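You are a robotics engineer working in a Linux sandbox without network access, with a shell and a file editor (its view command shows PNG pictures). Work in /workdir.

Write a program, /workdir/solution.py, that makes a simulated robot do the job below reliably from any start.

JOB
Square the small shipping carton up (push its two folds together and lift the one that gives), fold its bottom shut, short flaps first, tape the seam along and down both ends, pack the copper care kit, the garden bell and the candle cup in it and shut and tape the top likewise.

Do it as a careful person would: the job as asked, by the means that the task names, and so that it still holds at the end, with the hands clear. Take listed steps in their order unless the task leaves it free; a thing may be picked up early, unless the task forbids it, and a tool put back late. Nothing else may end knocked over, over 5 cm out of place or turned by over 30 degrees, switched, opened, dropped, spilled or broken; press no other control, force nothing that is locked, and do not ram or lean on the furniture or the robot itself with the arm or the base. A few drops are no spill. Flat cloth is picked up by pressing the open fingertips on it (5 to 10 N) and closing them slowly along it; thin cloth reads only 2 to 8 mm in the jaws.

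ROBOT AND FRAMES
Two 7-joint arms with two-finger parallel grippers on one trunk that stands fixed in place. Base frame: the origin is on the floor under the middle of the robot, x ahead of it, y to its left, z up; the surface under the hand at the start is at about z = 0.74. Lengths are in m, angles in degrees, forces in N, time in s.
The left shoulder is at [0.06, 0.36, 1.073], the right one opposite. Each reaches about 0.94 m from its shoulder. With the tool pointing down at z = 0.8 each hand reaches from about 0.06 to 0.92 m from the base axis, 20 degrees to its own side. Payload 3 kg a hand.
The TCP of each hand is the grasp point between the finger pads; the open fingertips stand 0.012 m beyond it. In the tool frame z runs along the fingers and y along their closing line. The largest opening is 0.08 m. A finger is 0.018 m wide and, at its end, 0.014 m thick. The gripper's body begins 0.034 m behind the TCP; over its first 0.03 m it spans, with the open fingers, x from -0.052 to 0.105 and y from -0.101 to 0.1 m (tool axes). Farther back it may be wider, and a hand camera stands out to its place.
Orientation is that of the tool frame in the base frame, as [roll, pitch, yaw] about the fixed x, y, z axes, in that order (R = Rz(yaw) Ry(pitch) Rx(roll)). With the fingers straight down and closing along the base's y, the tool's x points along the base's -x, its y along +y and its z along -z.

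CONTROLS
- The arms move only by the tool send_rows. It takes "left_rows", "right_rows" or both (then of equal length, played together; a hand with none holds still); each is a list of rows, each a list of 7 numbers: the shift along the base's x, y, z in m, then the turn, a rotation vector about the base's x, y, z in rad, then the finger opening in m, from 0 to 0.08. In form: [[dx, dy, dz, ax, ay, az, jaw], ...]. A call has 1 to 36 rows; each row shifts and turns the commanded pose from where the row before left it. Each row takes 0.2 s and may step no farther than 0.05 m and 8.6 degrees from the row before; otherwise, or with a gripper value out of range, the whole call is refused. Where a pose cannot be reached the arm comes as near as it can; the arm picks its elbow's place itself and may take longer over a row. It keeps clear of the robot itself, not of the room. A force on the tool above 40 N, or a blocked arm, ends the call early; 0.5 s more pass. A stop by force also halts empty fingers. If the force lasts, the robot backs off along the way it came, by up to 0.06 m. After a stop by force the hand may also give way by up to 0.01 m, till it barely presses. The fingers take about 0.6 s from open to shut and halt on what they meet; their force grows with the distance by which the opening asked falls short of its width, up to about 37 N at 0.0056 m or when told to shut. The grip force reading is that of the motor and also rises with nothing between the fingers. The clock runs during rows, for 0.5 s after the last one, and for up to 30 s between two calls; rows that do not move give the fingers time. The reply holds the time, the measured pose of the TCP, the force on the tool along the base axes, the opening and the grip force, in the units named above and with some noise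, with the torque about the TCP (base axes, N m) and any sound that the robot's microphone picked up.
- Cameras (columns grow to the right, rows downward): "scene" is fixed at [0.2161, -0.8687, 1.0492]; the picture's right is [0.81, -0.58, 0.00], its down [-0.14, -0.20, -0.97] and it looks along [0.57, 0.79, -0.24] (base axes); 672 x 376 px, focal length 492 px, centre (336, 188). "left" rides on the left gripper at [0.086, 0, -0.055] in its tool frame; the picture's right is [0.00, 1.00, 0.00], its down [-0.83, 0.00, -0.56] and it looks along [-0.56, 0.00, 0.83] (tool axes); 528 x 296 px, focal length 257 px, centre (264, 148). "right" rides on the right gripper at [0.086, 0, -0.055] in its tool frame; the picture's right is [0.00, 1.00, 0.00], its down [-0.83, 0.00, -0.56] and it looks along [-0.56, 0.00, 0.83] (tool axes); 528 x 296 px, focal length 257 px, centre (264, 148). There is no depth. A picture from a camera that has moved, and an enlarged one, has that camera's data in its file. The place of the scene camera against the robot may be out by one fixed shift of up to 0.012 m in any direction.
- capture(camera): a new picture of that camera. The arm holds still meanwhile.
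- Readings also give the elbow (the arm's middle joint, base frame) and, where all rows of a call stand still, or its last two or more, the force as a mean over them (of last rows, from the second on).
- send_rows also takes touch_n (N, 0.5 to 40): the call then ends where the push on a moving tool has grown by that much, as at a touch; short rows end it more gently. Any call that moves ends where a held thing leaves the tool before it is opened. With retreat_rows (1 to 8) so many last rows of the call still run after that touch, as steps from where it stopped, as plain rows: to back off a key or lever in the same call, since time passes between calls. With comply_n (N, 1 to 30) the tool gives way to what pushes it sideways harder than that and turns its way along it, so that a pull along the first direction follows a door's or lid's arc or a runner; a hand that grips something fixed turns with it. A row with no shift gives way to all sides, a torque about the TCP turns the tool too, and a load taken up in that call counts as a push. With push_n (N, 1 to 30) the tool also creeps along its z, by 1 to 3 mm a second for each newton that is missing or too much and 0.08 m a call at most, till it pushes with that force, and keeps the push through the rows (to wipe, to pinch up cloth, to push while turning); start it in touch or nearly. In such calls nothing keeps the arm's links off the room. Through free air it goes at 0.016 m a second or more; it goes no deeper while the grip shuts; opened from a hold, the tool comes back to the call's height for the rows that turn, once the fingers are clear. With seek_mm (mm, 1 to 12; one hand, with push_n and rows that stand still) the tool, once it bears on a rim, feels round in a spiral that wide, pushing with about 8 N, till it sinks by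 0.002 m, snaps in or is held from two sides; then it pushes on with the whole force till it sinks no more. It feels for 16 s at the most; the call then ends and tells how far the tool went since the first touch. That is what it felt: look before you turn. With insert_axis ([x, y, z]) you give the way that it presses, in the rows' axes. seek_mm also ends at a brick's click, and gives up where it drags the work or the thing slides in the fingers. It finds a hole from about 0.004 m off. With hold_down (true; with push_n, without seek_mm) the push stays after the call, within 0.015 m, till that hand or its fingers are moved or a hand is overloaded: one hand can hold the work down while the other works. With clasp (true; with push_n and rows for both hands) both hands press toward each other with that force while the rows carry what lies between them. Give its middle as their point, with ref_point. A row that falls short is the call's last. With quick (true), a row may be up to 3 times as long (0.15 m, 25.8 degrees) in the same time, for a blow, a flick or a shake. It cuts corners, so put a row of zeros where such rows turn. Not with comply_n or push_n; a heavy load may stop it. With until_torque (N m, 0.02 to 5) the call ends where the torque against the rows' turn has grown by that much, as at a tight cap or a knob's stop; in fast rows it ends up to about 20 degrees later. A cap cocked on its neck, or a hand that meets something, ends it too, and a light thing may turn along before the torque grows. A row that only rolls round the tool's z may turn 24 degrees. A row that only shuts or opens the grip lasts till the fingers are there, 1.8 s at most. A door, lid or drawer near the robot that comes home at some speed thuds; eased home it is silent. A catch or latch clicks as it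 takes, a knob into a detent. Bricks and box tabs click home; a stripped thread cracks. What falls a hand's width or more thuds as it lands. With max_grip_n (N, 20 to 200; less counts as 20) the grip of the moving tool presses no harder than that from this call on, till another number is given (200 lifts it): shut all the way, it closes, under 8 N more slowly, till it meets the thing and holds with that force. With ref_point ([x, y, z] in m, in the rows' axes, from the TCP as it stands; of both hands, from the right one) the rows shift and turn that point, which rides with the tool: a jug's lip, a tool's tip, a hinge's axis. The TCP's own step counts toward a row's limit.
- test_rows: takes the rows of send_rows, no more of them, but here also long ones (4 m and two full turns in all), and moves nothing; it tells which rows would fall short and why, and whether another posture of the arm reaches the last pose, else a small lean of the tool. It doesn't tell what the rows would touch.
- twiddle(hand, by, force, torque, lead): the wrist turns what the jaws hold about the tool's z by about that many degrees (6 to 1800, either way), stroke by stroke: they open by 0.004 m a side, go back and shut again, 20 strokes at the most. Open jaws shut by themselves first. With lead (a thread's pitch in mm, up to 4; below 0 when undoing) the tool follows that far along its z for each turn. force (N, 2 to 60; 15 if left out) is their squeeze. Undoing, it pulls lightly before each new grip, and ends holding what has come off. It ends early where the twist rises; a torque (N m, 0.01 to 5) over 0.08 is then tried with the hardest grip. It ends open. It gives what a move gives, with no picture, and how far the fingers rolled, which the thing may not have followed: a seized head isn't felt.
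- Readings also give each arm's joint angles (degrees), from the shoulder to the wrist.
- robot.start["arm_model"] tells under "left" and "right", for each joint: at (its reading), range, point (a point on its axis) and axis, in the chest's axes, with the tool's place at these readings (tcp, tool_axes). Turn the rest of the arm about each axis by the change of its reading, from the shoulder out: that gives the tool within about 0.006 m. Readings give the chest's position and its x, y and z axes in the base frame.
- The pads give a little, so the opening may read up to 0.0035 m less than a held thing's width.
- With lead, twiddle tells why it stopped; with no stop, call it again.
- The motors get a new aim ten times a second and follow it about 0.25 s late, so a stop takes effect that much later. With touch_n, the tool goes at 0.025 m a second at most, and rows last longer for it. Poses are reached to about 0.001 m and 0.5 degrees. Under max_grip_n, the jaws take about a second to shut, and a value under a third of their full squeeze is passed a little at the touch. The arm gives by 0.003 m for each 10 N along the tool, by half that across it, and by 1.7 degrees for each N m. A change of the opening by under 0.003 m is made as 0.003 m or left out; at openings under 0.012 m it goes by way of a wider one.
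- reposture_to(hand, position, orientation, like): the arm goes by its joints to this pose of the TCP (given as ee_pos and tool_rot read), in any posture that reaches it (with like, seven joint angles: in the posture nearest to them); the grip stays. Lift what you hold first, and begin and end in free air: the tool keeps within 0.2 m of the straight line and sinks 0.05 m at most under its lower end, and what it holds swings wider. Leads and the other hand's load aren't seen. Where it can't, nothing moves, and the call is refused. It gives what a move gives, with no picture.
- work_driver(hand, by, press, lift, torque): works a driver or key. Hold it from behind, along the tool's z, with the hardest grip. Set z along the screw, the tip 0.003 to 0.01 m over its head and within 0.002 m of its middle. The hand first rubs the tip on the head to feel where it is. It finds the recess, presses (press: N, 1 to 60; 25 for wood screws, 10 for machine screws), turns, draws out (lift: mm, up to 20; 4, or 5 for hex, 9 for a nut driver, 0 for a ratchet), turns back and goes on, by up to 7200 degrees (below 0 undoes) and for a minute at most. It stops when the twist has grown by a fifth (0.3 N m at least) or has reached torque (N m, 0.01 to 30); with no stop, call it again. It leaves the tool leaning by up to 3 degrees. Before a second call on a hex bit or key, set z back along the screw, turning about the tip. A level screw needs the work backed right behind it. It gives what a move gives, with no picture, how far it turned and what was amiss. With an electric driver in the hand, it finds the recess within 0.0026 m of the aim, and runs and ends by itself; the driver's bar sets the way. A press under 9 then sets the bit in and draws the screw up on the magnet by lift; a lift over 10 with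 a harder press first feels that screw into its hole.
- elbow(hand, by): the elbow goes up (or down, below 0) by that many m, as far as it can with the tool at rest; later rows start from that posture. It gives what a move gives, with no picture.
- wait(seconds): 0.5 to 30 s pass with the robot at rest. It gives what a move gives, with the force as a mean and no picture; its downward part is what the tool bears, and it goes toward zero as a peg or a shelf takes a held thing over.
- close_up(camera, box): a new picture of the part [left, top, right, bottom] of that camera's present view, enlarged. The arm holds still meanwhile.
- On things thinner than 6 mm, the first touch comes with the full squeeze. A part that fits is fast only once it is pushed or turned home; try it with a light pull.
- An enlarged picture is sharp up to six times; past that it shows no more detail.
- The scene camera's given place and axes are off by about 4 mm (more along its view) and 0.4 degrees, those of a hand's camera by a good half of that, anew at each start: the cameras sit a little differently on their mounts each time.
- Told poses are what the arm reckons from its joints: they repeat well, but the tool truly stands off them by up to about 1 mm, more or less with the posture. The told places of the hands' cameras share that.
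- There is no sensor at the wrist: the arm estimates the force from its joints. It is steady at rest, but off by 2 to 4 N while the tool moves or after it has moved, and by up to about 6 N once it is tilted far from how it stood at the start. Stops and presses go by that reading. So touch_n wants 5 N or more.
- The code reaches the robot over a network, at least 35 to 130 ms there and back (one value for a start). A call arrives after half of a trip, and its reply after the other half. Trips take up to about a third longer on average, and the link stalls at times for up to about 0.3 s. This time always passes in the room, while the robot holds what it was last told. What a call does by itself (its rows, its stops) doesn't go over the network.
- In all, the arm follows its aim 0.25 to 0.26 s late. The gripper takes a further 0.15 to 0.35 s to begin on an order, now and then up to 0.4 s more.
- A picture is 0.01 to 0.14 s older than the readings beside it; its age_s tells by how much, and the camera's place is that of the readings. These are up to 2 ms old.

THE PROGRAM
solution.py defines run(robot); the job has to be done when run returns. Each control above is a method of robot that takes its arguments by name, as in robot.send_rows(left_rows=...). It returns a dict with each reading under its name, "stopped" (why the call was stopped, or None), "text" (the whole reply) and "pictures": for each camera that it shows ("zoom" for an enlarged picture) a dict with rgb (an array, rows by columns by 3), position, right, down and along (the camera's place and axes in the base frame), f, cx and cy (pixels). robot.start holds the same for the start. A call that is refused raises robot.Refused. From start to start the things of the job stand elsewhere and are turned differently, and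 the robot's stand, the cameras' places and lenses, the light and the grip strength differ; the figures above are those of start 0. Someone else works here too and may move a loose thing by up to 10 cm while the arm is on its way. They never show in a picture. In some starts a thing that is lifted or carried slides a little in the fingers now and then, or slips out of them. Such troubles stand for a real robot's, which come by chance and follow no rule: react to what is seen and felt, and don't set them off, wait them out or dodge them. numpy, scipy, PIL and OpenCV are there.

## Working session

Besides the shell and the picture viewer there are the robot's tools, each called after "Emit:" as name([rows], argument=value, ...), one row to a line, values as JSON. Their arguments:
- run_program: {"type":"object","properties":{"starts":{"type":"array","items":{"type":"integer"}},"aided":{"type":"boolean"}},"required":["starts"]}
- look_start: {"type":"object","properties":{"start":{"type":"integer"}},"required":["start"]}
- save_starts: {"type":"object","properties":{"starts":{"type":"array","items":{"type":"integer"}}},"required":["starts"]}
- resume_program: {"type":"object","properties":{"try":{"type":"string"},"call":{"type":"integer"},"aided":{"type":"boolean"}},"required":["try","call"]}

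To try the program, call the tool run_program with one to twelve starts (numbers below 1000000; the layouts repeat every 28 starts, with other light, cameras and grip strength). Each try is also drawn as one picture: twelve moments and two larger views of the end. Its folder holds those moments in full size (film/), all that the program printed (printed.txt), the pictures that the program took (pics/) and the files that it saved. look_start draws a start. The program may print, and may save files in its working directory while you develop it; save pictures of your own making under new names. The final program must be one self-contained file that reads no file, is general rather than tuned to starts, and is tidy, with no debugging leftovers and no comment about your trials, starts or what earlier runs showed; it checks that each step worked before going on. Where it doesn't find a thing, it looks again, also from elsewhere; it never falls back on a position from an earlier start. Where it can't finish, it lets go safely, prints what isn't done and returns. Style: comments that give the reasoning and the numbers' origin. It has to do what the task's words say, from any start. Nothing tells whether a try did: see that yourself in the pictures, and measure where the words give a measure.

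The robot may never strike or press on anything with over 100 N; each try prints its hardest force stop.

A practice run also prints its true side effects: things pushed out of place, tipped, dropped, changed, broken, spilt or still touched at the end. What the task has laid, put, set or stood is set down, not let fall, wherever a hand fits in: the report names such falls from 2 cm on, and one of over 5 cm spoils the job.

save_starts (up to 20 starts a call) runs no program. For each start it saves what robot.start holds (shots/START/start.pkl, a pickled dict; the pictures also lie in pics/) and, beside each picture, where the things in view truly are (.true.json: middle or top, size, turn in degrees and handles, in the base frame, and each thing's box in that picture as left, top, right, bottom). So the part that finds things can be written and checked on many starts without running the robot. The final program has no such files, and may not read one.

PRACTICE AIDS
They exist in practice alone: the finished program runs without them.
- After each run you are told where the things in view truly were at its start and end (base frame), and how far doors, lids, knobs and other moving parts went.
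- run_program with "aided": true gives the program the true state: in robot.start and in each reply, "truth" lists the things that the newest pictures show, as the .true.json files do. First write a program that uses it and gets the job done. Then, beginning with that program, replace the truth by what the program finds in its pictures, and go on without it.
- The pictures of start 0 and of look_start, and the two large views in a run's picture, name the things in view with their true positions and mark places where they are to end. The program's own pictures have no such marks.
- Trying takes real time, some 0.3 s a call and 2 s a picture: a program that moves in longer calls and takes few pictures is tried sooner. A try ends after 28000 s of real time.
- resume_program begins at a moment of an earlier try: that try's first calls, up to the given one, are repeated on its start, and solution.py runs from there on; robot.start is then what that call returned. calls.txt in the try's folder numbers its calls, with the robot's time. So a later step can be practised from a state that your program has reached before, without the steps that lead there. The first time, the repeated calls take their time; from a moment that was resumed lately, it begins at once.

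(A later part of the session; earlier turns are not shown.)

```bash
cd /workdir && cat src/e_2_job.py
```

```text
# ---------------------------------------------------------------------------------------
# The job
# ---------------------------------------------------------------------------------------
class Job:
    """Each step raises Trouble if a check fails, and can be begun again after recover()."""

    def __init__(self, robot):
        self.arms = Arms(robot)
        self.eyes = Eyes(robot, self.arms)
        self.left_edge = None   # of the table (y)
        self.box = None         # as last seen
        self.gun_home = None    # where the gun lay when it was taken, until it is back there
        self.goods = {}         # those that are still on the table
        self.close_looks = {}   # goods as they were seen from close by, until they are moved
        self.held = {}          # by hand: the name of what it holds, and the pose it took it in
        self.squaring_y = WORK[1]
        self.calibrated = False
        self.failures = Trouble, robot.Refused, ValueError, cv2.error     # the last two: a useless picture

    def steps(self):
        return [
            ("find the things", self.survey),
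            ("move the goods aside", self.park_goods),
            ("square the carton up", self.square_up),
            ("stand it up", self.stand_up),
            ("fold the bottom's short flaps", self.fold_short_flaps),
            ("fold the bottom's long flaps", self.fold_long_flaps),
            ("tape the bottom", self.seal),
            ("turn the box over", self.turn_over),
            ("spread the top's long flaps", self.spread_long_flaps),
            ("pack the care kit", lambda: self.pack("kit")),
            ("pack the bell", lambda: self.pack("bell")),
            ("pack the cup", lambda: self.pack("cup")),
            ("raise the top's long flaps", self.raise_long_flaps),
            ("fold the top's short flaps", self.fold_short_flaps),
            ("fold the top's long flaps", self.fold_long_flaps),
            ("tape the top", self.seal),
            ("put the tape gun back", self.tidy_gun),
        ]

    def attempt(self, name, step):
        """Returns whether the step could be done. If not, the hands are left clear."""
        for tries in range(8):
            try:
                if self.holds("left") or self.holds("right"):
                    raise Trouble("a hand is not empty")
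                if tries and self.box is not None:
                    self.look_at_box()
                step()
                return True
            except self.failures as trouble:
                print(f"Trying to {name}: {trouble}")
                self.recover()
        return False

    def recover(self):
        """Put back what the hands hold and bring them to rest, as far as that goes."""
        actions = [(self.back_off, "right"), (self.back_off, "left")]
        for hand in HANDS:
            actions += [(self.put_back, hand), (self.rest, hand), (self.take_resting_posture, hand)]
        for action, hand in actions:
            for _ in range(2):
                try:
                    action(hand)
                    break
                except self.failures as trouble:
                    print(f"Getting clear: {trouble}")

    def holds(self, hand):
        """The gun's handle, the thinnest thing that is carried, reads 22 mm."""
        if not 0.015 < self.arms.gap(hand) < 0.065:
            self.held.pop(hand, None)
        return hand in self.held

    def put_back(self, hand):
        if self.holds(hand):
            name, (p, R, _) = self.held[hand]
            if name == "gun":
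                return self.put_gun_back()
            self.rise_and_fly(**{hand: Pose(at_height(p, 1.0), R)})
            self.set_down(hand, Pose(p, R))

    def back_off(self, hand):
        arms = self.arms
        p, R, jaw = arms.pose(hand)
        if not self.holds(hand):
            if jaw < 0.045:
                arms.grip(hand, 0.05)
            p = p - 0.025 * at_height(R[:, 2], 0)      # fingers that point at a wall leave it
        arms.move(speed=0.1, **{hand: [Pose(p), raised(hand, Pose(p, R), OVER_ALL)]})

    # ----- helpers ---------------------------------------------------------------------
    def rise_and_fly(self, height=OVER_ALL, **goals):
        """First straight up, then to the goals. A hand that holds something stays shut."""
        ways = {}
        for hand, goal in goals.items():
            jaw = None if self.holds(hand) else OPEN
            ways[hand] = [raised(hand, self.arms.aim[hand], height), goal._replace(jaw=jaw)]
        self.arms.fly(**ways)

    def rest(self, *hands):
        hands = hands or HANDS
        self.rise_and_fly(**{hand: REST[hand] for hand in hands})
        for hand in hands:
            self.take_resting_posture(hand)

    def take_resting_posture(self, hand):
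        """The elbow drifts with every move. An arm that has got stuck at a joint's end comes
        home this way too, if it is clear of the things."""
        if not self.holds(hand) and self.arms.pose(hand).p[2] > OVER_ALL - 0.03:
            self.arms.take_posture(hand, REST[hand], REST_JOINTS[hand])

    def both(self, pose_of, steps, speed, touch=None):
        """Move the hands in mirror image through pose_of(hand, *step) for each step."""
        ways = {hand: [pose_of(hand, *step) for step in steps] for hand in HANDS}
        return self.arms.move(speed=speed, turn=25, touch=touch, **ways)

    def approach(self, pose_of, steps):
        """Fly both hands to the box, and make sure that it is still there."""
        self.arms.fly(**{hand: [pose_of(hand, *step) for step in steps] for hand in HANDS})
        self.confirm_box()

    def first_free(self, hand, ways, obstacles):
        """The first of the ways that a hand can go, or None."""
        for way in ways:
            if min(clearance(pose, obstacles) for pose in way) > 0.003 and self.arms.can_fly(hand, way):
                return way
        return None

    def nudge(self, hand, ways, obstacles):
        """Topple or drag a thing with the shut fingers. Returns whether there was a way to."""
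        way = self.first_free(hand, ways, obstacles)
        if way:
            self.arms.fly(**{hand: way[:2]})
            self.arms.move(speed=0.03, **{hand: way[2:-1]})
            self.arms.move(speed=0.1, **{hand: way[-1]})
        return bool(way)

    # ----- looking ---------------------------------------------------------------------
    def confirm_box(self):
        if self.eyes.has_moved(self.eyes.shoot(*HANDS), self.box):
            raise Trouble("the carton is not where it was")

    def search(self, find, *hands, height=OVER_ALL):
        """Look from one lookout after the other until find(views) succeeds."""
        for index in range(len(LOOKOUTS["left"])):
            self.rise_and_fly(height, **{hand: LOOKOUTS[hand][index] for hand in hands})
            try:
                return find(self.eyes.shoot(*hands))
            except Trouble as trouble:
                last = trouble
        raise last

    def look_at_box(self, expected=None):
        """From the resting poses, or else from the lookouts. The carton should be as
        expected, but may still be as it was."""
        def find(views):
            if expected is None and self.box.is_flat:
                return self.eyes.find_flat(views)
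            return self.eyes.find_box(views, [self.box] if expected is None else [expected, self.box])

        try:
            self.box = find(self.eyes.shoot(*HANDS))
        except Trouble:
            self.box = self.search(find, *HANDS)
            self.rest()
        return self.box

    def survey(self):
        def find_flat(views):
            self.left_edge = self.left_edge or self.eyes.find_left_edge(views[0])
            return self.eyes.find_flat(views)

        self.box = self.search(find_flat, *HANDS, height=0)
        gun = self.search(self.eyes.find_gun, "right")
        self.look_at_goods(SIZE)
        # While squaring, the right camera is low and reaches 0.385 m to the right of the
        # lower long wall's middle; it has to stay clear of the gun's roll.
        self.squaring_y = max(WORK[1] - 0.01, gun.place(ROLL_AT)[1] + ROLL_RADIUS + 0.385)

    def look_at_goods(self, names):
        missing = list(names)

        def find(views):
            for name in list(missing):
                try:
                    seen, close = self.eyes.find_good(name, views, self.box), self.close_looks.get(name)
                except Trouble:
                    continue
                # A close look tells better just where a good is and whether it has tipped over.
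                unmoved = close and np.linalg.norm(seen.centre - close.centre) < 0.01
                self.goods[name] = close if unmoved else seen
                missing.remove(name)
            if missing:
                raise Trouble(f"the {missing[0]} is not in sight")

        self.search(find, "left")

    # ----- goods -----------------------------------------------------------------------
    def obstacles(self, name):
        others = [good for good in self.goods.values() if good.name != name]
        if self.box.is_flat:
            return others
        with_spread_flaps = 0.23, 2 * (HALF_SHORT + FLAP), 0.19
        return others + [Obstacle(self.box.centre, self.box.yaw, with_spread_flaps, False)]

    def packing_grasp(self, good):
        """The pose in which a good can be taken for packing as it stands, or None."""
        how = packing(good)
        for pose, _, _ in grasps("left", good, how.ahead, how.up, [how.lean], self.obstacles(good.name)):
            if strain("left", pose) < 0.9 and good.tipped != "end":
                return pose
        return None

    def strip_start(self):
        """Turning the box over, the left camera comes down to 26 mm over the table up to
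        0.245 m to the left of the box's middle. The goods wait beyond that."""
        return max(self.squaring_y, WORK[1]) + 0.255

    def is_parked(self, good):
        in_strip = footprint(good)[:, 1].min() > self.strip_start() - 0.008
        return in_strip and self.packing_grasp(good) is not None

    def parking_places(self, good):
        """Free places in the strip, the best first."""
        half = good.size[0] / 2
        first = self.strip_start() + half
        rated = []
        for x in SLOTS.values():
            for y in np.arange(first, max(self.left_edge - half - 0.015, first) + 0.001, 0.015):
                place = good._replace(centre=vec(x, y, TABLE), yaw=-90.0)
                room = room_around(place, self.obstacles(good.name))
                if room > 0.025 and self.packing_grasp(place):
                    cost = abs(x - SLOTS[good.name]) + 0.5 * abs(y - first - 0.02) + 10 * (0.05 - room)
                    rated.append((cost, place))
        return [place for _, place in sorted(rated, key=lambda entry: entry[0])]

    def nearer_places(self, good):
        """Free places beside the carton that the left hand reaches well, the nearest first."""
        flat = Obstacle(self.box.centre, self.box.yaw, (0.38, 0.27, 0.02), False)
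        obstacles = self.obstacles(good.name) + [flat]
        places = [good._replace(centre=vec(x, y, TABLE), yaw=-90.0)
                  for x in np.arange(0.6, 0.79, 0.02) for y in np.arange(0.0, self.left_edge - 0.06, 0.02)]
        free = [place for place in places if room_around(place, obstacles) > 0.03 and
                np.linalg.norm(outward("left", place.centre)) < NEAR - 0.01]
        return sorted(free, key=lambda place: np.linalg.norm(place.centre - good.centre))[:20]

    def take(self, hand, good, grasp):
        """Close a hand on a good, after a look from above and one from beside it."""
        arms = self.arms
        arms.fly(**{hand: Pose(grasp.p + 0.1 * EZ, grasp.R, OPEN)})
        seen = self.eyes.find_good(good.name, self.eyes.shoot(hand), self.box, good.tipped)
        self.goods[good.name] = self.close_looks[good.name] = seen
        turn = 0.0 if good.round else wrap(seen.yaw - good.yaw, 180)
        if np.linalg.norm(seen.centre - good.centre) > 0.02 or abs(turn) > 15 or seen.tipped != good.tipped:
            raise Trouble(f"the {good.name} does not lie as it was seen")
        grasp = Pose(seen.centre + rot(EZ, turn) @ (grasp.p - good.centre), rot(EZ, turn) @ grasp.R)
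        arms.move(speed=0.1, **{hand: Pose(grasp.p + 0.05 * EZ, grasp.R)})
        if arms.move(touch=12, **{hand: grasp}):
            raise Trouble(f"a finger came down on the {good.name}")
        if not self.eyes.lies_there(*self.eyes.shoot(hand), seen):
            raise Trouble(f"the {good.name} is not between the fingers")
        del self.close_looks[good.name]
        arms.grip(hand, 0.0)
        self.held[hand] = good.name, grasp
        if not self.holds(hand):
            raise Trouble(f"the fingers missed the {good.name}")

    def set_down(self, hand, goal, jaw=OPEN):
        """Lower a hand's load and let go. If it has slid in the fingers, it lands early."""
        self.arms.move(speed=0.07, **{hand: Pose(goal.p + 0.025 * EZ, goal.R)})
        self.arms.move(touch=7, **{hand: Pose(goal.p + 0.0005 * EZ)})
        self.arms.grip(hand, jaw)
        self.held.pop(hand, None)

    def transfer(self, hand, good, places, utmost=False):
        """Bring a good to one of the places. Returns whether there was a way to."""
        arms = self.arms
        for grasp, goal in transfers(hand, good, places, self.obstacles(good.name), utmost):
            # 0.07 m lifts its foot over the other goods.
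            way = [Pose(p + up * EZ, R) for (p, R, _), heights in
                   ((grasp, (0.1, 0, 0.07)), (goal, (0.07, 0, 0.1))) for up in heights]
            if arms.can_fly(hand, way):
                self.take(hand, good, grasp)
                arms.move(speed=0.08, **{hand: arms.shifted(hand, 0.07 * EZ)})
                arms.fly(speed=0.15, **{hand: way[3]})
                self.set_down(hand, goal)
                return True
        return False

    def park(self, waiting):
        """Make one move toward parking these goods, by the first means that works."""
        far = [good for good in waiting if np.linalg.norm(outward("left", good.centre)) > NEAR]
        between_slots = [good for good in self.goods.values()
                         if min(abs(good.centre[0] - x) for x in SLOTS.values()) > 0.012]
        for kit in (good for good in waiting if good.tipped == "end"):
            others = self.obstacles("kit")
            if not any(self.nudge(hand, kit_topplings(hand, kit, others), others) for hand in ["left"]):
                raise Trouble("the kit stands on end out of reach")
            return
        if any(self.transfer("left", good, self.parking_places(good)) for good in waiting):
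            return
        for utmost in (False, True) if far else ():
            if any(self.transfer("left", good, self.nearer_places(good), utmost) for good in far):
                return
            self.rise_and_fly(left=LEFT_ASIDE)
< truncated lines 309-550 >
...aw=box.yaw + turn / 2)       # should it stop on the way
            arms.move(right=[pose(t) for t in np.arange(1, 7) / 6], speed=0.1, turn=25)
            arms.grip("right", 0.04)
            arms.move(right=pose(1, 0.122))
            self.rest("right")
            self.look_at_box(box._replace(centre=place, yaw=yaw, flaps=(*box.flaps[:3], last)))
        raise Trouble("the box does not follow its flap")

    # ----- flaps -----------------------------------------------------------------------
    def fold_short_flaps(self):
        """With the seam along y, each hand pushes a short flap in and down with one finger
        and then draws it toward its wall. Bent to 160 degrees it springs back to about level."""
        def pose(hand, inside, up):
            # `inside`: the pad of the inner finger from the wall. The hands are moved a
            # little away from their cameras, which must clear the near long flap.
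            along = SIDE[hand] * (HALF_LONG - BOARD / 2 - inside + OPEN / 2)
            point = self.box.point(along, 0.012, up - BOARD)
            return tip_pose(point, leaning(self.box.yaw + 90), OPEN, TIP_MIDDLE)

        self.swivel(90)
        for hold in (5, 15, 25):
            self.approach(pose, [(-0.035, 0.13)])
            self.both(pose, [(-0.035, 0.055)], 0.1)
            self.both(pose, [(0, 0.055), (0.02, 0.04), (0.02, 0), (0.019, -0.036)], 0.06)
            self.both(pose, [(0.011, -0.036)], 0.03)
            self.arms.wait(hold)
            self.both(pose, [(0.02, -0.036), (0.02, 0.0), (0.01, 0.06), (0.0, 0.13)], 0.06)
            self.rest()
            box = self.look_at_box(self.box._replace(flaps=(95.0, 95.0, *self.box.flaps[2:])))
            # Under 87 degrees they would catch the long flaps.
            if min(box.flaps[:2]) > 60 and min(self.eyes.short_flap_angles(self.eyes.views, box)) > 87:
                return
        raise Trouble("the short flaps do not stay down")

    def at_long_flap(self, hand, inside, up, lean=45):
        """With the seam along x: both fingertips of a hand `inside` the long wall on its
        side and `up` from the hinge, the hand leaning in from outside."""
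        point = self.box.point(0, SIDE[hand] * (FLAP - inside), up)
        return tip_pose(point, leaning(self.box.yaw + 90 * SIDE[hand], -lean), 0.06)

    def with_long_flaps(self, angle):
        return self.box._replace(flaps=(*self.box.flaps[:2], angle, angle))

    def spread_long_flaps(self):
        """Bend the long flaps out to 120 degrees; they stay at about 60, out of the hand's way."""
        def pose(hand, inside, up):
            return self.at_long_flap(hand, inside, up, 25)

        self.approach(pose, [(0, 0.13)])
        self.both(pose, [(0.013, 0.087), (0.026, 0.054)], 0.1)
        self.both(pose, [(-0.02, 0.052), (-0.045, 0.03), (-0.053, 0.002), (-0.046, -0.026)], 0.08)
        self.both(pose, [(-0.05, 0.002), (-0.04, 0.037), (-0.02, 0.062), (-0.02, 0.12)], 0.1)
        self.rest()
        if max(self.look_at_box(self.with_long_flaps(-60.0)).flaps[2:]) > -45:
            raise Trouble("the long flaps do not stay spread")

    def raise_long_flaps(self):
        """Push the spread flaps 43 degrees past upright. They spring back to lean in a little,
        into the short flaps' way, so they are then nudged out to 20 degrees."""
        pose = self.at_long_flap
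        self.rest()
        if min(self.look_at_box().flaps[2:]) < -25:
            self.approach(pose, [(-0.1, 0.12)])
            self.both(pose, [(-0.1, 0.03, 50), (-0.085, 0.005, 60)], 0.15)
            self.both(pose, [(-0.05, 0.012, 60), (-0.03, 0.03, 60), (-0.005, 0.05, 50),
                             (0.025, 0.04), (0.029, 0.037)], 0.08)
            self.both(pose, [(0.01, 0.05), (-0.03, 0.06), (-0.04, 0.11, 35)], 0.1)
            self.box = self.with_long_flaps(7.0)
        self.approach(pose, [(0.008, 0.12, 25)])
        self.both(pose, [(0.021, 0.087, 25), (0.034, 0.054, 25), (-0.003, 0.054, 25)], 0.08)
        self.both(pose, [(0.025, 0.06, 25), (0.008, 0.13, 25)], 0.08)
        self.rest()
        if not all(-25 < angle < 1 for angle in self.look_at_box(self.with_long_flaps(-8.0)).flaps[2:]):
            raise Trouble("the long flaps do not stand up")

    def fold_long_flaps(self):
        """Fold both long flaps flat at once, so that the light box does not tip. After
        10 s they spring back to about 45 degrees, where one hand can cover both."""
        pose = self.at_long_flap
        if self.box.flaps[3] < 25:
            self.swivel(0)
        self.approach(pose, [(-0.06, 0.12)])
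        self.both(pose, [(-0.045, 0.05)], 0.1)
        if self.both(pose, [(-0.005, 0.05), (0.025, 0.04), (0.045, 0.02)], 0.05, touch=15):
            raise Trouble("something is in the long flaps' way")
        self.both(pose, [(0.05, 0.003), (0.05, 0.0)], 0.025)
        self.arms.wait(10)
        self.both(pose, [(0.045, 0.025), (0.01, 0.05), (-0.03, 0.09)], 0.06)
        self.rest()
        if min(self.look_at_box(self.with_long_flaps(45.0)).flaps[2:]) < 33:
            raise Trouble("the long flaps spring back too far")

    # ----- tape ------------------------------------------------------------------------
    def seal(self):
        box = self.box
        if self.tape_on_top(box) and self.is_sealed():      # when the step is begun again
            return
        # The far wall is near the end of the right arm's reach.
        if box.centre[0] > WORK[0] + 0.008 or np.linalg.norm(box.centre - WORK) > 0.03 or abs(box.yaw) > 6:
            low = box.hinge - 0.04
            self.turn_between_hands(box.centre, box.yaw + 90, HALF_SHORT + BOARD / 2, WORK,
                                    [(0, 35, low + rise) for rise in (0, 0.012, 0.012, 0.001)])
            self.look_at_box()
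        self.hold_seam()
        self.take_gun()
        self.tape()
        self.put_gun_back()
        self.rest()
        self.look_at_box(self.box)
        if not self.is_sealed():
            raise Trouble("the strip does not reach from wall to wall")

    def is_sealed(self):
        """Each hand looks at one end. To get behind the far wall, the right one turns its
        camera outward and looks back between its fingers."""
        box = self.box
        for hand, end, pose in (("left", -1, view_pose(box.point(-0.08, 0, 0), -10, 45, 0.34)),
                                ("right", 1, Pose(box.point(0.13, -0.02, 0.09), leaning(box.yaw, 22)))):
            self.arms.fly(**{hand: [Pose(pose.p + 0.05 * EZ, pose.R), pose]})
            taped = self.eyes.is_taped(*self.eyes.shoot(hand), box, end)
            self.rest(hand)
            if not taped:
                return False
        return True

    def hold_seam(self):
        """The left hand holds both long flaps down near their near end, a finger on each."""
        def pose(up, jaw):
            return tip_pose(self.box.point(-0.08, 0, up), leaning(self.box.yaw + 180, -30), jaw)

        self.arms.fly(left=pose(0.1, OPEN))
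        self.confirm_box()
        self.arms.move(left=[pose(0.03, OPEN), pose(0.012, 0.07)], speed=0.05)
        self.arms.move(left=[pose(0.003, 0.06), pose(-0.008, 0.06)], speed=0.012)
        self.box = self.with_long_flaps(90.0)
        self.confirm_box()

    def box_and_hand(self):
        """What the right hand must avoid while the left one holds the seam."""
        return Obstacle(self.box.centre, self.box.yaw, (0.26, 0.18, 0.4), False)

    def draw_out(self, gun):
        """Slide the gun into the clearing. Returns whether there was a way to."""
        arms, box = self.arms, self.box_and_hand()
        way = self.first_free("right", gun_drawings(gun, box), [box])
        if way:
            self.close_on_gun(way[:3])
            arms.move(right=way[3:-1], speed=0.08, turn=25)
            arms.grip("right", OPEN)
            arms.move(right=way[-1])
        return bool(way)

    def flip_gun(self, gun):
        """Turn a gun that lies on its hub over its nose, until it leans 45 degrees the other
        way, and let it sink off the fingers. Returns whether there was a way to."""
        arms, grip = self.arms, Pose(vec(0.05, 0, 0.004), leaning(0, 33))
        level = Gun(gun.p, rot(EZ, gun.yaw))
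        down = [Pose(level.place(grip.p) + up * EZ, level.R @ grip.R, 0.05) for up in (0.12, 0.04, 0)]
        over = gun_way(level, grip, 0.025, vec(0.73, -0.52, 0), (-135, -135), 135)
        goal = Pose(over[-1].p - 0.025 * EZ, over[-1].R)
        away = [Pose(goal.p + 0.14 * heading(-135) + up * EZ, goal.R) for up in (0, 0.12)]
        if not self.first_free("right", [down + over + [goal] + away], [self.box_and_hand()]):
            return False
        self.close_on_gun(down)
        arms.move(right=over[0], speed=0.06)
        arms.fly(right=over[1:])
        self.set_down("right", goal)
        arms.move(right=away, speed=0.06)
        return True

    def close_on_gun(self, way):
        """Come down on the handle by a way of three poses."""
        self.arms.fly(right=way[:2])
        if self.arms.move(right=way[2], touch=12):
            raise Trouble("a finger came down on the gun")
        self.arms.grip("right", 0.0)

    def ready_gun(self):
        """The gun as it lies ready to be taken. If it has slipped out of the fingers, it may
        have to be drawn out or laid flat first. Turned farther left than 45 degrees, its
        nose would sweep past the box."""
        box = self.box_and_hand()
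        for _ in range(5):
            gun = self.search(self.eyes.find_gun, "right")
            way = [gun_grasp(gun, 0.1), gun_grasp(gun, 0)]
            if gun.lies_flat and -100 < gun.yaw < 45 and self.first_free("right", [way], [box]):
                return gun
            self.gun_home = self.gun_home or gun
            if not (self.nudge("right", gun_topplings(gun), [box]) or self.draw_out(gun) or
                    self.nudge("right", gun_draggings(gun, box), [box])):
                break
        raise Trouble("the gun does not lie where it can be taken")

    def take_gun(self):
        arms = self.arms
        arms.fly(right=gun_grasp(self.ready_gun(), 0.1))
        gun = self.eyes.find_gun(self.eyes.shoot("right"))
        if not gun.lies_flat:
            raise Trouble("the gun does not lie as it was seen")
        arms.move(right=[gun_grasp(gun, 0.1), gun_grasp(gun, 0.04)], speed=0.12)
        if arms.move(right=gun_grasp(gun, 0), touch=12):
            raise Trouble("a finger came down on the gun")
        arms.grip("right", 0.0)
        if not 0.018 < arms.gap("right") < 0.026 or np.abs(self.eyes.find_slide()[:2]).max() > 0.008:
            raise Trouble("the fingers missed the gun's handle")
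        self.held["right"] = "gun", gun_grasp(gun, 0)
        self.gun_home = self.gun_home or gun
        way = gun_way(gun, GUN_GRIP, 0.05)
        arms.move(right=way[0], speed=0.06)
        arms.fly(right=way[1:])

    def put_gun_back(self):
        arms, home = self.arms, self.gun_home
        try:
            grip, clearance = slid_grip(self.eyes.find_slide()), 0.05
        except Trouble:
            grip, clearance = slid_grip((0.05, 0, 0)), 0.12       # somewhere along the handle
        goal = Pose(home.place(grip.p), home.R @ grip.R)
        arms.fly(right=gun_way(home, grip, clearance)[::-1])
        self.set_down("right", goal, 0.05)
        arms.move(right=Pose(goal.p + 0.15 * EZ))
        gun = self.search(self.eyes.find_gun, "right")
        off = np.linalg.norm(gun.place(ROLL_AT) - home.place(ROLL_AT))
        # Half of what counts as displaced.
        if gun.lies_flat and off < 0.025 and abs(wrap(gun.yaw - home.yaw)) < 15:
            self.gun_home = None

    def tidy_gun(self):
        """Needed only if the gun has slipped or slid on its way back."""
        if self.gun_home:
            self.take_gun()
            self.put_gun_back()
            self.rest("right")
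        if self.gun_home:
            raise Trouble("the gun does not lie where it lay")

    def tape(self):
        """Run the roller up the far wall, along the seam and down the near wall."""
        roller = Roller(self.arms, self.eyes, self.box)
        roller.come_beside()
        self.arms.heard = ""
        try:
            self.tape_far_wall(roller)
            self.tape_seam(roller)
            self.tape_near_wall(roller)
        finally:
            roller.leave()

    @staticmethod
    def tape_far_wall(roller):
        """The roller meets the wall at 0.126 m, and the gun gives by 2 mm for each newton.
        The tape sticks from 4 N on, which is about all that a weak grip can bring. So the
        gun leans over the box as far as its side plate allows, and its weight helps."""
        roller.roll((0.134, -0.051, 8), speed=0.1)
        if roller.follow_slide():
            roller.roll((0.134, -0.051, 8))
        roller.roll((0.111, -0.051, 5), speed=0.03)
        # The push has to keep growing, for jaws that were prised open do not spring back.
        roller.roll((0.098, -0.004, 8), speed=0.05)
        # The roller is lifted over the edge, where it would catch; the tape bridges the gap.
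        roller.roll((0.108, 0.006, 8), (0.108, 0.016, 4))
        roller.follow_slide()

    def tape_seam(self, roller):
        arms, box = self.arms, self.box
        roller.roll((0.102, 0.015))
        if not roller.press((0.1, 0.006), EZ):
            raise Trouble("the roller does not bear on the flaps as it should")
        if "snap" in arms.heard:
            raise Trouble("the tape has torn at the far edge")
        roller.roll((0.02, 0.006))
        # The tape now holds the far half, and the left hand moves out of the gun's lane.
        beside = leaning(box.yaw + 90, -40)
        arms.move(left=arms.shifted("left", vec(-0.03, 0, 0.05)))
        arms.fly(left=[arms.shifted("left", 0.1 * EY), tip_pose(box.point(0.02, 0.06, 0.035), beside, 0.06)])
        arms.move(left=tip_pose(box.point(0.02, 0.06, 0.008), beside), speed=0.05)
        arms.move(left=tip_pose(box.point(0.02, 0.06, -0.0075), beside), speed=0.012)
        if roller.follow_slide():
            roller.roll((0.01, 0.006))
        roller.roll((-0.108, 0.006))

    def tape_near_wall(self, roller):
        # Round the edge the gun swings until it points at the wall, clear of the edge.
        roller.roll((-0.122, 0.007, 15), (-0.131, 0.0, 35), (-0.132, -0.01, 60), (-0.131, -0.016, 82))
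        roller.follow_slide()
        roller.press((-0.118, -0.016, 82), -self.box.along)
        roller.roll((-0.117, -0.046, 82))
        # Backing off pulls the tape over the blade.
        roller.roll((-0.135, -0.046, 70), (-0.15, -0.046, 45), (-0.2, -0.046, 25), speed=0.08)


def run(robot):
    job = Job(robot)
    steps = job.steps()
    for index, (name, step) in enumerate(steps):
        if not job.attempt(name, step):
            print("Not done: " + ", ".join(name for name, _ in steps[index:]) + ".")
            return
    print("The goods are packed and the carton is taped at both ends.")
```

```bash
cd /workdir && sed -n 300,420p src/e_2_job.py
```

```text
            if not any(self.nudge(hand, kit_topplings(hand, kit, others), others) for hand in ["left"]):
                raise Trouble("the kit stands on end out of reach")
            return
        if any(self.transfer("left", good, self.parking_places(good)) for good in waiting):
            return
        for utmost in (False, True) if far else ():
            if any(self.transfer("left", good, self.nearer_places(good), utmost) for good in far):
                return
            self.rise_and_fly(left=LEFT_ASIDE)
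            if any(self.transfer("right", good, self.nearer_places(good), utmost) for good in far):
                return self.rest("right")
        # Only the kit is flat enough to be dragged without tipping.
        for hand in HANDS:
            if any(self.nudge(hand, kit_draggings(hand, good, self.obstacles("kit")), [])
                   for good in far if good.name == "kit"):
                return self.rest(hand)
        if not any(self.transfer("left", good, self.parking_places(good)) for good in between_slots):
            raise Trouble("there is no way to move the goods aside")

    def park_goods(self):
        for _ in range(9):
            self.look_at_goods(self.goods)
            waiting = [good for good in self.goods.values() if not self.is_parked(good)]
            if not waiting:
                return
            self.park(sorted(waiting, key=lambda good: -good.size[2]))
        raise Trouble("the goods are still in the way")

    def make_room(self, good):
        """Park the goods anew. From one that has come to lie close to it, the box is first
        drawn away by 0.15 m, which lets the hand's bar in between."""
        if not any(transfers("left", good, self.parking_places(good), self.obstacles(good.name))):
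            self.swivel(0, WORK - 0.15 * EY)
        self.park_goods()
        self.rest()

    def in_box(self, how, height):
        box = self.box
        return Pose(box.centre + how.across * box.across + height * EZ, leaning(box.yaw - 90, how.box_lean))

    def is_packed(self, name):
        self.arms.fly(left=self.in_box(PACKING["kit"], 0.26))
        return self.eyes.is_in_box(name, *self.eyes.shoot("left"), self.box)

    def pack(self, name):
        try:
            self.look_at_goods([name])
        except Trouble:
            if not self.is_packed(name):       # as it would be, had it slipped out over the box
                raise
        else:
            self.put_in_box(name)
            if not self.is_packed(name):
                raise Trouble(f"the {name} is not seen in the box")
        del self.goods[name]

    def put_in_box(self, name):
        arms = self.arms
        if self.packing_grasp(self.goods[name]) is None:
            self.make_room(self.goods[name])
        self.swivel(0)
        good = self.goods[name]
        how, grasp = packing(good), self.packing_grasp(good)
        if grasp is None:
            raise Trouble(f"there is no room to take the {name}")
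        self.take("left", good, grasp)
        above = self.in_box(how, 0.26)
        arms.move(left=Pose(at_height(arms.aim["left"].p, above.p[2])), speed=0.1)
        arms.fly(left=above, speed=0.15)
        self.confirm_box()
        arms.move(left=self.in_box(how, how.height + 0.1), speed=0.07)
        if arms.move(left=self.in_box(how, how.height + 0.025), touch=20):
            raise Trouble(f"something in the box is in the {name}'s way")
        self.set_down("left", self.in_box(how, how.height), 0.07)
        arms.move(left=above, speed=0.1)

    # ----- the flat carton -------------------------------------------------------------
    def slide_flat(self):
        """Slide the carton under the open right fingers to where it is squared."""
        arms = self.arms
        goal = vec(WORK[0], self.squaring_y - 0.075, TABLE)
        for _ in range(6):
            self.rise_and_fly(0.9, right=view_pose(self.box.centre, 0, 22, 0.42))
            flat = self.box = self.eyes.find_flat(self.eyes.shoot("right"))
            turn = wrap(90 - flat.yaw)
            if np.linalg.norm(goal - flat.centre) < 0.012 and abs(turn) < 4:
                return
            turn = np.clip(turn, -60, 60)

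            def pose(t, up):
                # The carton only turns with the fingers while it slides, hence the detour.
                p = flat.centre + t * (goal - flat.centre) + 0.04 * sin(180 * t) * EY + up * EZ
                return tip_pose(p, leaning(180 + (t - 0.5) * turn), OPEN, TIP_MIDDLE)

            arms.fly(right=[pose(0, 0.12), pose(0, 0.025)])
            # The carton is 12 mm thick; 5 mm less gives about 12 N.
            arms.move(right=pose(0, 0.007), speed=0.03)
            arms.move(right=[pose(0.5, 0.007), pose(1, 0.007)], speed=0.08, turn=20)
            arms.move(right=pose(1, 0.1))
            self.box = flat._replace(centre=goal, yaw=flat.yaw + turn)
        raise Trouble("the flat carton does not slide into place")

    def calibrate(self):
        """Three views for each camera, from different sides and distances."""
        views = self.eyes.shoot(*HANDS)
        for hand in HANDS:
            target = self.box.centre + (0.06 * EY if hand == "left" else 0)
            for turn, slant, distance in ((10, 28, 0.30), (-100, 32, 0.36)):
                self.arms.fly(**{hand: view_pose(target, turn * SIDE[hand], slant, distance)})
                views += self.eyes.shoot(hand)
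            self.rest(hand)
        self.box = self.eyes.calibrate(views, self.box)
        self.calibrated = True

    def square_up(self):
        if self.box.is_flat:
            self.slide_flat()
            self.rest()
            if self.calibrated:
                self.look_at_box()
            else:
```

```bash
cd /workdir && cat src/e_1_plan.py; sed -n 1,60p src/e_1b_roller.py
```

```text
# ---------------------------------------------------------------------------------------
# Places, and the planning of grasps
# ---------------------------------------------------------------------------------------
# The box stands here: within both arms' reach, with room to turn it over in front of the
# leaflet, and where the right wrist can follow the tape gun down both of its ends.
WORK = vec(0.68, -0.10, TABLE)
# The hands rest where their cameras see the box from the front left and the front right.
REST = {hand: view_pose(WORK + 0.12 * EZ, -50 * SIDE[hand], 39, 0.5) for hand in HANDS}
REST_JOINTS = {"left": (8, -5, 22, 106, 3, 74, -21), "right": (2, -17, 6, 118, 5, 75, -43)}
# Views of each hand's half of the table. The later ones are for what the first one misses.
LOOKOUTS = {
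    "left": [view_pose(vec(x, y, TABLE), turn, slant, 0.57) for x, y, turn, slant in
             ((0.75, 0.12, 0, 22), (0.82, 0.26, 0, 30), (0.80, -0.02, -25, 30), (0.62, 0.12, -40, 15))],
    "right": [view_pose(vec(x, y, TABLE), turn, slant, 0.55) for x, y, turn, slant in
              ((0.79, -0.48, 0, 27), (0.82, -0.64, -15, 32), (0.80, -0.30, 15, 30), (0.62, -0.48, 30, 15))]}
LEFT_ASIDE = Pose(vec(0.5, 0.48, 1.15), DOWN)      # out of the right arm's way
OVER_ALL = 1.06     # a TCP this high clears the highest flap, 0.26 m over the table

# How the goods are held for packing and where they go. All three are stacked in the 70 mm
# strip that the top's short flaps do not sweep: the kit across the bottom, the bell and
# the cup on it. The hand only fits into the box with its bar along the seam and its camera
# over a long wall, and the leans lift the camera over that wall.
# ahead, up: the TCP from the good's foot; across, height: the TCP in the box.
Packing = namedtuple("Packing", "ahead up lean box_lean across height")
PACKING = {"kit": Packing(0.028, 0.030, 18, 30, -0.030, 0.052),
           "bell": Packing(0.0, 0.024, 28, 28, -0.033, 0.061),
           "cup": Packing(0.0, 0.038, 6, 6, 0.022, 0.075)}
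# The goods wait in a row, with room for a finger between them; by preference in this
# order, which has the tallest one farthest from the left wrist.
SLOTS = {"kit": 0.60, "cup": 0.69, "bell": 0.78}
NEAR = 0.72         # this far from its shoulder a hand still takes things in any direction

Obstacle = namedtuple("Obstacle", "centre yaw size round")


def block_points(low, high):
    axes = [np.linspace(a, b, 2 + int((b - a) / 0.015)) for a, b in zip(low, high)]
    return np.stack(np.meshgrid(*axes), -1).reshape(-1, 3)


# The open hand in its tool frame: fingers, bar, motor and camera.
HAND_POINTS = np.vstack([
    block_points((-0.009, 0.036, -0.034), (0.009, 0.054, 0.012)),
    block_points((-0.009, -0.054, -0.034), (0.009, -0.036, 0.012)),
    block_points((-0.024, -0.101, -0.064), (0.024, 0.101, -0.034)),
    block_points((-0.052, -0.03, -0.1), (-0.03, 0.03, -0.06)),
    block_points((0.074, -0.02, -0.086), (0.113, 0.02, -0.047))])


def distance_to(points, thing):
    """How far points are beside or above a thing on the table (negative: inside it)."""
    local = (points - thing.centre) @ rot(EZ, thing.yaw)
    if thing.round:
        beside = np.hypot(local[:, 0], local[:, 1]) - thing.size[0] / 2
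    else:
        beside = (np.abs(local[:, :2]) - vec(*thing.size[:2]) / 2).max(axis=1)
    return np.maximum(beside, local[:, 2] - thing.size[2])


def clearance(pose, obstacles):
    """The least distance between the open hand and the obstacles or, for all but the
    fingers, the table. The leaflet leans back from x = 0.91, or from behind the good."""
    points = HAND_POINTS @ pose.R.T + pose.p
    body = points[HAND_POINTS[:, 2] < -0.033]
    behind = max(0.91, pose.p[0] + 0.06) + 0.3 * (body[:, 2] - TABLE) - body[:, 0]
    return min([body[:, 2].min() - TABLE, behind.min()] + [distance_to(points, o).min() for o in obstacles])


def outward(hand, p):
    """The level way from a shoulder to a point."""
    return at_height(p - SHOULDER[hand], 0)


def stretch(hand, pose):
    """From the shoulder to the wrist, which is 0.207 m behind the TCP and 0.088 m off the
    tool's axis. The arm model allows 0.72 m."""
    to_shoulder = SHOULDER[hand] - (pose.p - 0.207 * pose.R[:, 2])
    axial = to_shoulder @ pose.R[:, 2]
    return np.hypot(axial, np.linalg.norm(to_shoulder - axial * pose.R[:, 2]) - 0.088)


def raised(hand, pose, height):
    """The pose lifted to at least this height, and drawn in as far as the arm needs there."""
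    pose = Pose(at_height(pose.p, max(pose.p[2], height)), pose.R)
    while stretch(hand, pose) > 0.69:
        pose = pose._replace(p=pose.p + 0.01 * unit(SHOULDER[hand] - pose.p))
    return pose


def strain(hand, pose):
    """0 where an arm reaches a pose with ease, 1 near its limits (from the arm model): its
    length; the ends of the last joint; and the end of the one before it, which lets the
    fingers lean outward by 30 degrees at 0.55 m and by 45 degrees at 0.65 m."""
    twist = SIDE[hand] * swing_twist(hand, pose.R)[1]
    out = outward(hand, pose.p)
    bend = np.degrees(np.arcsin(unit(out) @ pose.R[:, 2])) - 150 * (np.linalg.norm(out) - 0.55)
    return max(0.0, (stretch(hand, pose) - 0.64) / 0.055,
               (twist - 75) / 25, (-190 - twist) / 30, (bend - 20) / 10)


def footprint(thing):
    corners = np.array([(x, y, 0) for x in (-0.5, 0, 0.5) for y in (-0.5, 0, 0.5)]) * thing.size
    return corners @ rot(EZ, thing.yaw).T + thing.centre


def room_around(good, obstacles):
    return min([0.05] + [distance_to(footprint(good), obstacle).min() for obstacle in obstacles])


def grasps(hand, good, ahead, up, leans, obstacles, most=1.4):
    """Ways to take a good, the best first, as (pose, toward, lean). A strain of 1.4 leaves
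    the arm 4 mm to spare for what a closer look may show."""
    rated = []
    for toward in np.arange(-180, 180, 15) if good.round else (good.yaw, good.yaw + 180):
        for lean in leans:
            pose = Pose(good.centre + ahead * heading(toward) + up * EZ, leaning(toward, lean), OPEN)
            room = clearance(pose, obstacles)
            load = max(strain(hand, pose), strain(hand, pose._replace(p=pose.p + 0.1 * EZ)))
            if room > 0.003 and load < most:
                cost = load + max(0.0, 0.02 - room) / 0.01 + abs(lean) / 100
                rated.append((cost + abs(wrap(toward + 90)) / 1000, pose, toward, lean))
    return [entry[1:] for entry in sorted(rated, key=lambda entry: entry[0])]


def transfers(hand, good, places, obstacles, utmost=False):
    """Ways to bring a good to one of the places, the best first, as (grasp, goal).
    A good at the end of the reach is taken with the tips of the fingers, by 16 mm of it; with
    less, the kit would swing down. At the `utmost`, 9 mm keep a round one from squirting out."""
    def goals(grasp, toward, lean):
        turns = (0, -30, 30, -60, 60, -90, 90) if good.round else (wrap(-90 - toward), wrap(90 - toward))
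        for place in places:
            for turn in sorted(turns, key=abs):
                p = place.centre + rot(EZ, turn) @ (grasp.p - good.centre)
                goal = Pose(p, leaning(toward + turn, lean))
                if strain(hand, goal) < 0.9 and clearance(goal, obstacles) > 0.008:
                    yield grasp, goal
                    break

    depth, most = (0.009 if good.round else 0.016, 1.5) if utmost else (0.016, 1.4)
    ways = grasps(hand, good, 0.0, 0.024, (0, 10, 20, 30, 40), obstacles)[:8]
    ways += grasps(hand, good, depth - good.size[0] / 2, packing(good).up, (45,), obstacles, most)[:3]
    for way in ways:
        yield from islice(goals(*way), 5)


def kit_draggings(hand, good, obstacles):
    """Ways to press on the kit and draw it 7 cm nearer. The arm gives by 3 mm for 10 N."""
    out = azimuth(outward(hand, good.centre))
    for swerve in (0, 30, -30, 60, -60):
        goal = good._replace(centre=good.centre - 0.07 * heading(out + swerve))
        stations = (good, 0.08), (good, 0.012), (good, -0.0025), (goal, -0.0025), (goal, 0.08)
        if room_around(goal, obstacles) > 0.015:
            yield [tip_pose(place.centre + (good.size[2] + up) * EZ, leaning(out, 45), 0.01, TIP_FAR_SIDE)
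                   for place, up in stations]


def kit_topplings(hand, kit, obstacles):
    """Ways to push over a kit that stands on end: away from the table's edges, and to where
    it has most room. The fingers pass over the other goods."""
    fallen = [Good("kit", kit.centre + 0.065 * heading(yaw), yaw) for yaw in kit.yaw + vec(0, 90, 180, 270)]
    inward = sorted(fallen, key=lambda good: np.linalg.norm(good.centre - vec(0.69, 0.15, TABLE)))[:2]
    for good in sorted(inward, key=lambda good: -min(room_around(good, obstacles), 0.01)):
        for lean in (10, 35):
            R = leaning(azimuth(outward(hand, kit.centre)), lean)
            yield [tip_pose(kit.centre + ahead * heading(good.yaw) + up * EZ, R, 0.01, TIP_MIDDLE)
                   for ahead, up in ((-0.055, 0.17), (-0.055, 0.08), (0.01, 0.082), (0.01, 0.17))]


def packing(good):
    """A cup that lies on its side has to be held lower, by its widest part."""
    how = PACKING[good.name]
    lower = 0.012 if good.tipped and good.name == "cup" else 0.0
    return how._replace(up=how.up - lower, height=how.height - lower)


# ---------------------------------------------------------------------------------------
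# Guiding the tape gun
# ---------------------------------------------------------------------------------------
CLEARING = vec(0.75, -0.54, TABLE)     # with its roll here, it is within reach and clear of the box


def gun_grasp(gun, up):
    return Pose(gun.place(GUN_GRIP.p) + up * EZ, gun.R @ GUN_GRIP.R, 0.05)


def gun_way(gun, grip, clearance, place=vec(0.67, -0.52, 0), yaws=(-70, -90), last=90):
    """The hand's poses from over a lying gun to where it hangs nose down to the right of
    the box. It is carried there level and then tilted. Its nose (0.187 m from the fingers)
    stays `clearance` over the table, so it cannot fall far."""
    stations = [(gun.place(GUN_GRIP.p), gun.yaw, 0)]
    stations += [(place, np.interp(tilt, (0, last), yaws), tilt) for tilt in range(0, last + 1, 15)]
    way = []
    for place, yaw, tilt in stations:
        R = rot(EZ, yaw) @ rot(EY, tilt)
        p = at_height(place, TABLE + clearance + 0.187 * sin(tilt) + GUN_HEIGHT * abs(cos(tilt)))
        way.append(Pose(p + R @ (grip.p - GUN_GRIP.p), R @ grip.R))
    return way


def gun_topplings(gun):
    """Ways to push a gun that stands on edge over onto its side plate. The face of the
    roll has to rise as it tips, so the fingers rise too. The roll lands 0.12 m away, which
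    must be in the clearing."""
    foot = at_height(gun.place(ROLL_AT), TABLE)
    if gun.lies_flat or np.linalg.norm(foot - 0.12 * gun.R[:, 2] - CLEARING) > 0.15:
        return []
    stations = (0.065, 0.22), (0.065, 0.057), (-0.025, 0.115), (-0.025, 0.22)
    return [[tip_pose(foot + out * gun.R[:, 2] + up * EZ, leaning(gun.yaw - 90 * side, lean * side),
                      0.02, TIP_MIDDLE) for out, up in stations]
            for lean in (35, 15, -5) for side in (1, -1)]


def gun_drawings(gun, box):
    """Ways to slide the gun by its handle into the clearing, first those that turn its
    nose farthest to the front."""
    foot = at_height(gun.place(ROLL_AT), TABLE)
    size = 0.18, 0.12, 0.06 if gun.lies_flat else 0.16      # of the roll and roller together
    head = Obstacle(foot + 0.03 * heading(gun.yaw), gun.yaw, size, False)
    rated = []
    for p in gun.place(0.03 * EX), gun.place(-0.03 * EX):
        handle = Obstacle(at_height(p, TABLE), gun.yaw, None, False)
        for grasp, _, _ in grasps("right", handle, 0, p[2] - TABLE, (0, 20, -20), [box, head]):
            twist = swing_twist("right", grasp.R)[1] - TWIST_MIDDLE["right"]
            for turn in np.clip(-gun.yaw, -140 - twist, 140 - twist) * vec(1, 0.5, 0):
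                way = [Pose(foot + t * (CLEARING - foot) + rot(EZ, t * turn) @ (p - foot) + up * EZ,
                            rot(EZ, t * turn) @ grasp.R)
                       for t, up in ((0, 0.15), (0, 0.04), *((t / 4, 0) for t in range(5)), (1, 0.15))]
                rated.append((abs(gun.yaw + turn), way))
    return [way for _, way in sorted(rated, key=lambda entry: entry[0])]


def gun_draggings(gun, box):
    """Ways to press on the hub of a lying gun and so drag it into the clearing, for when
```

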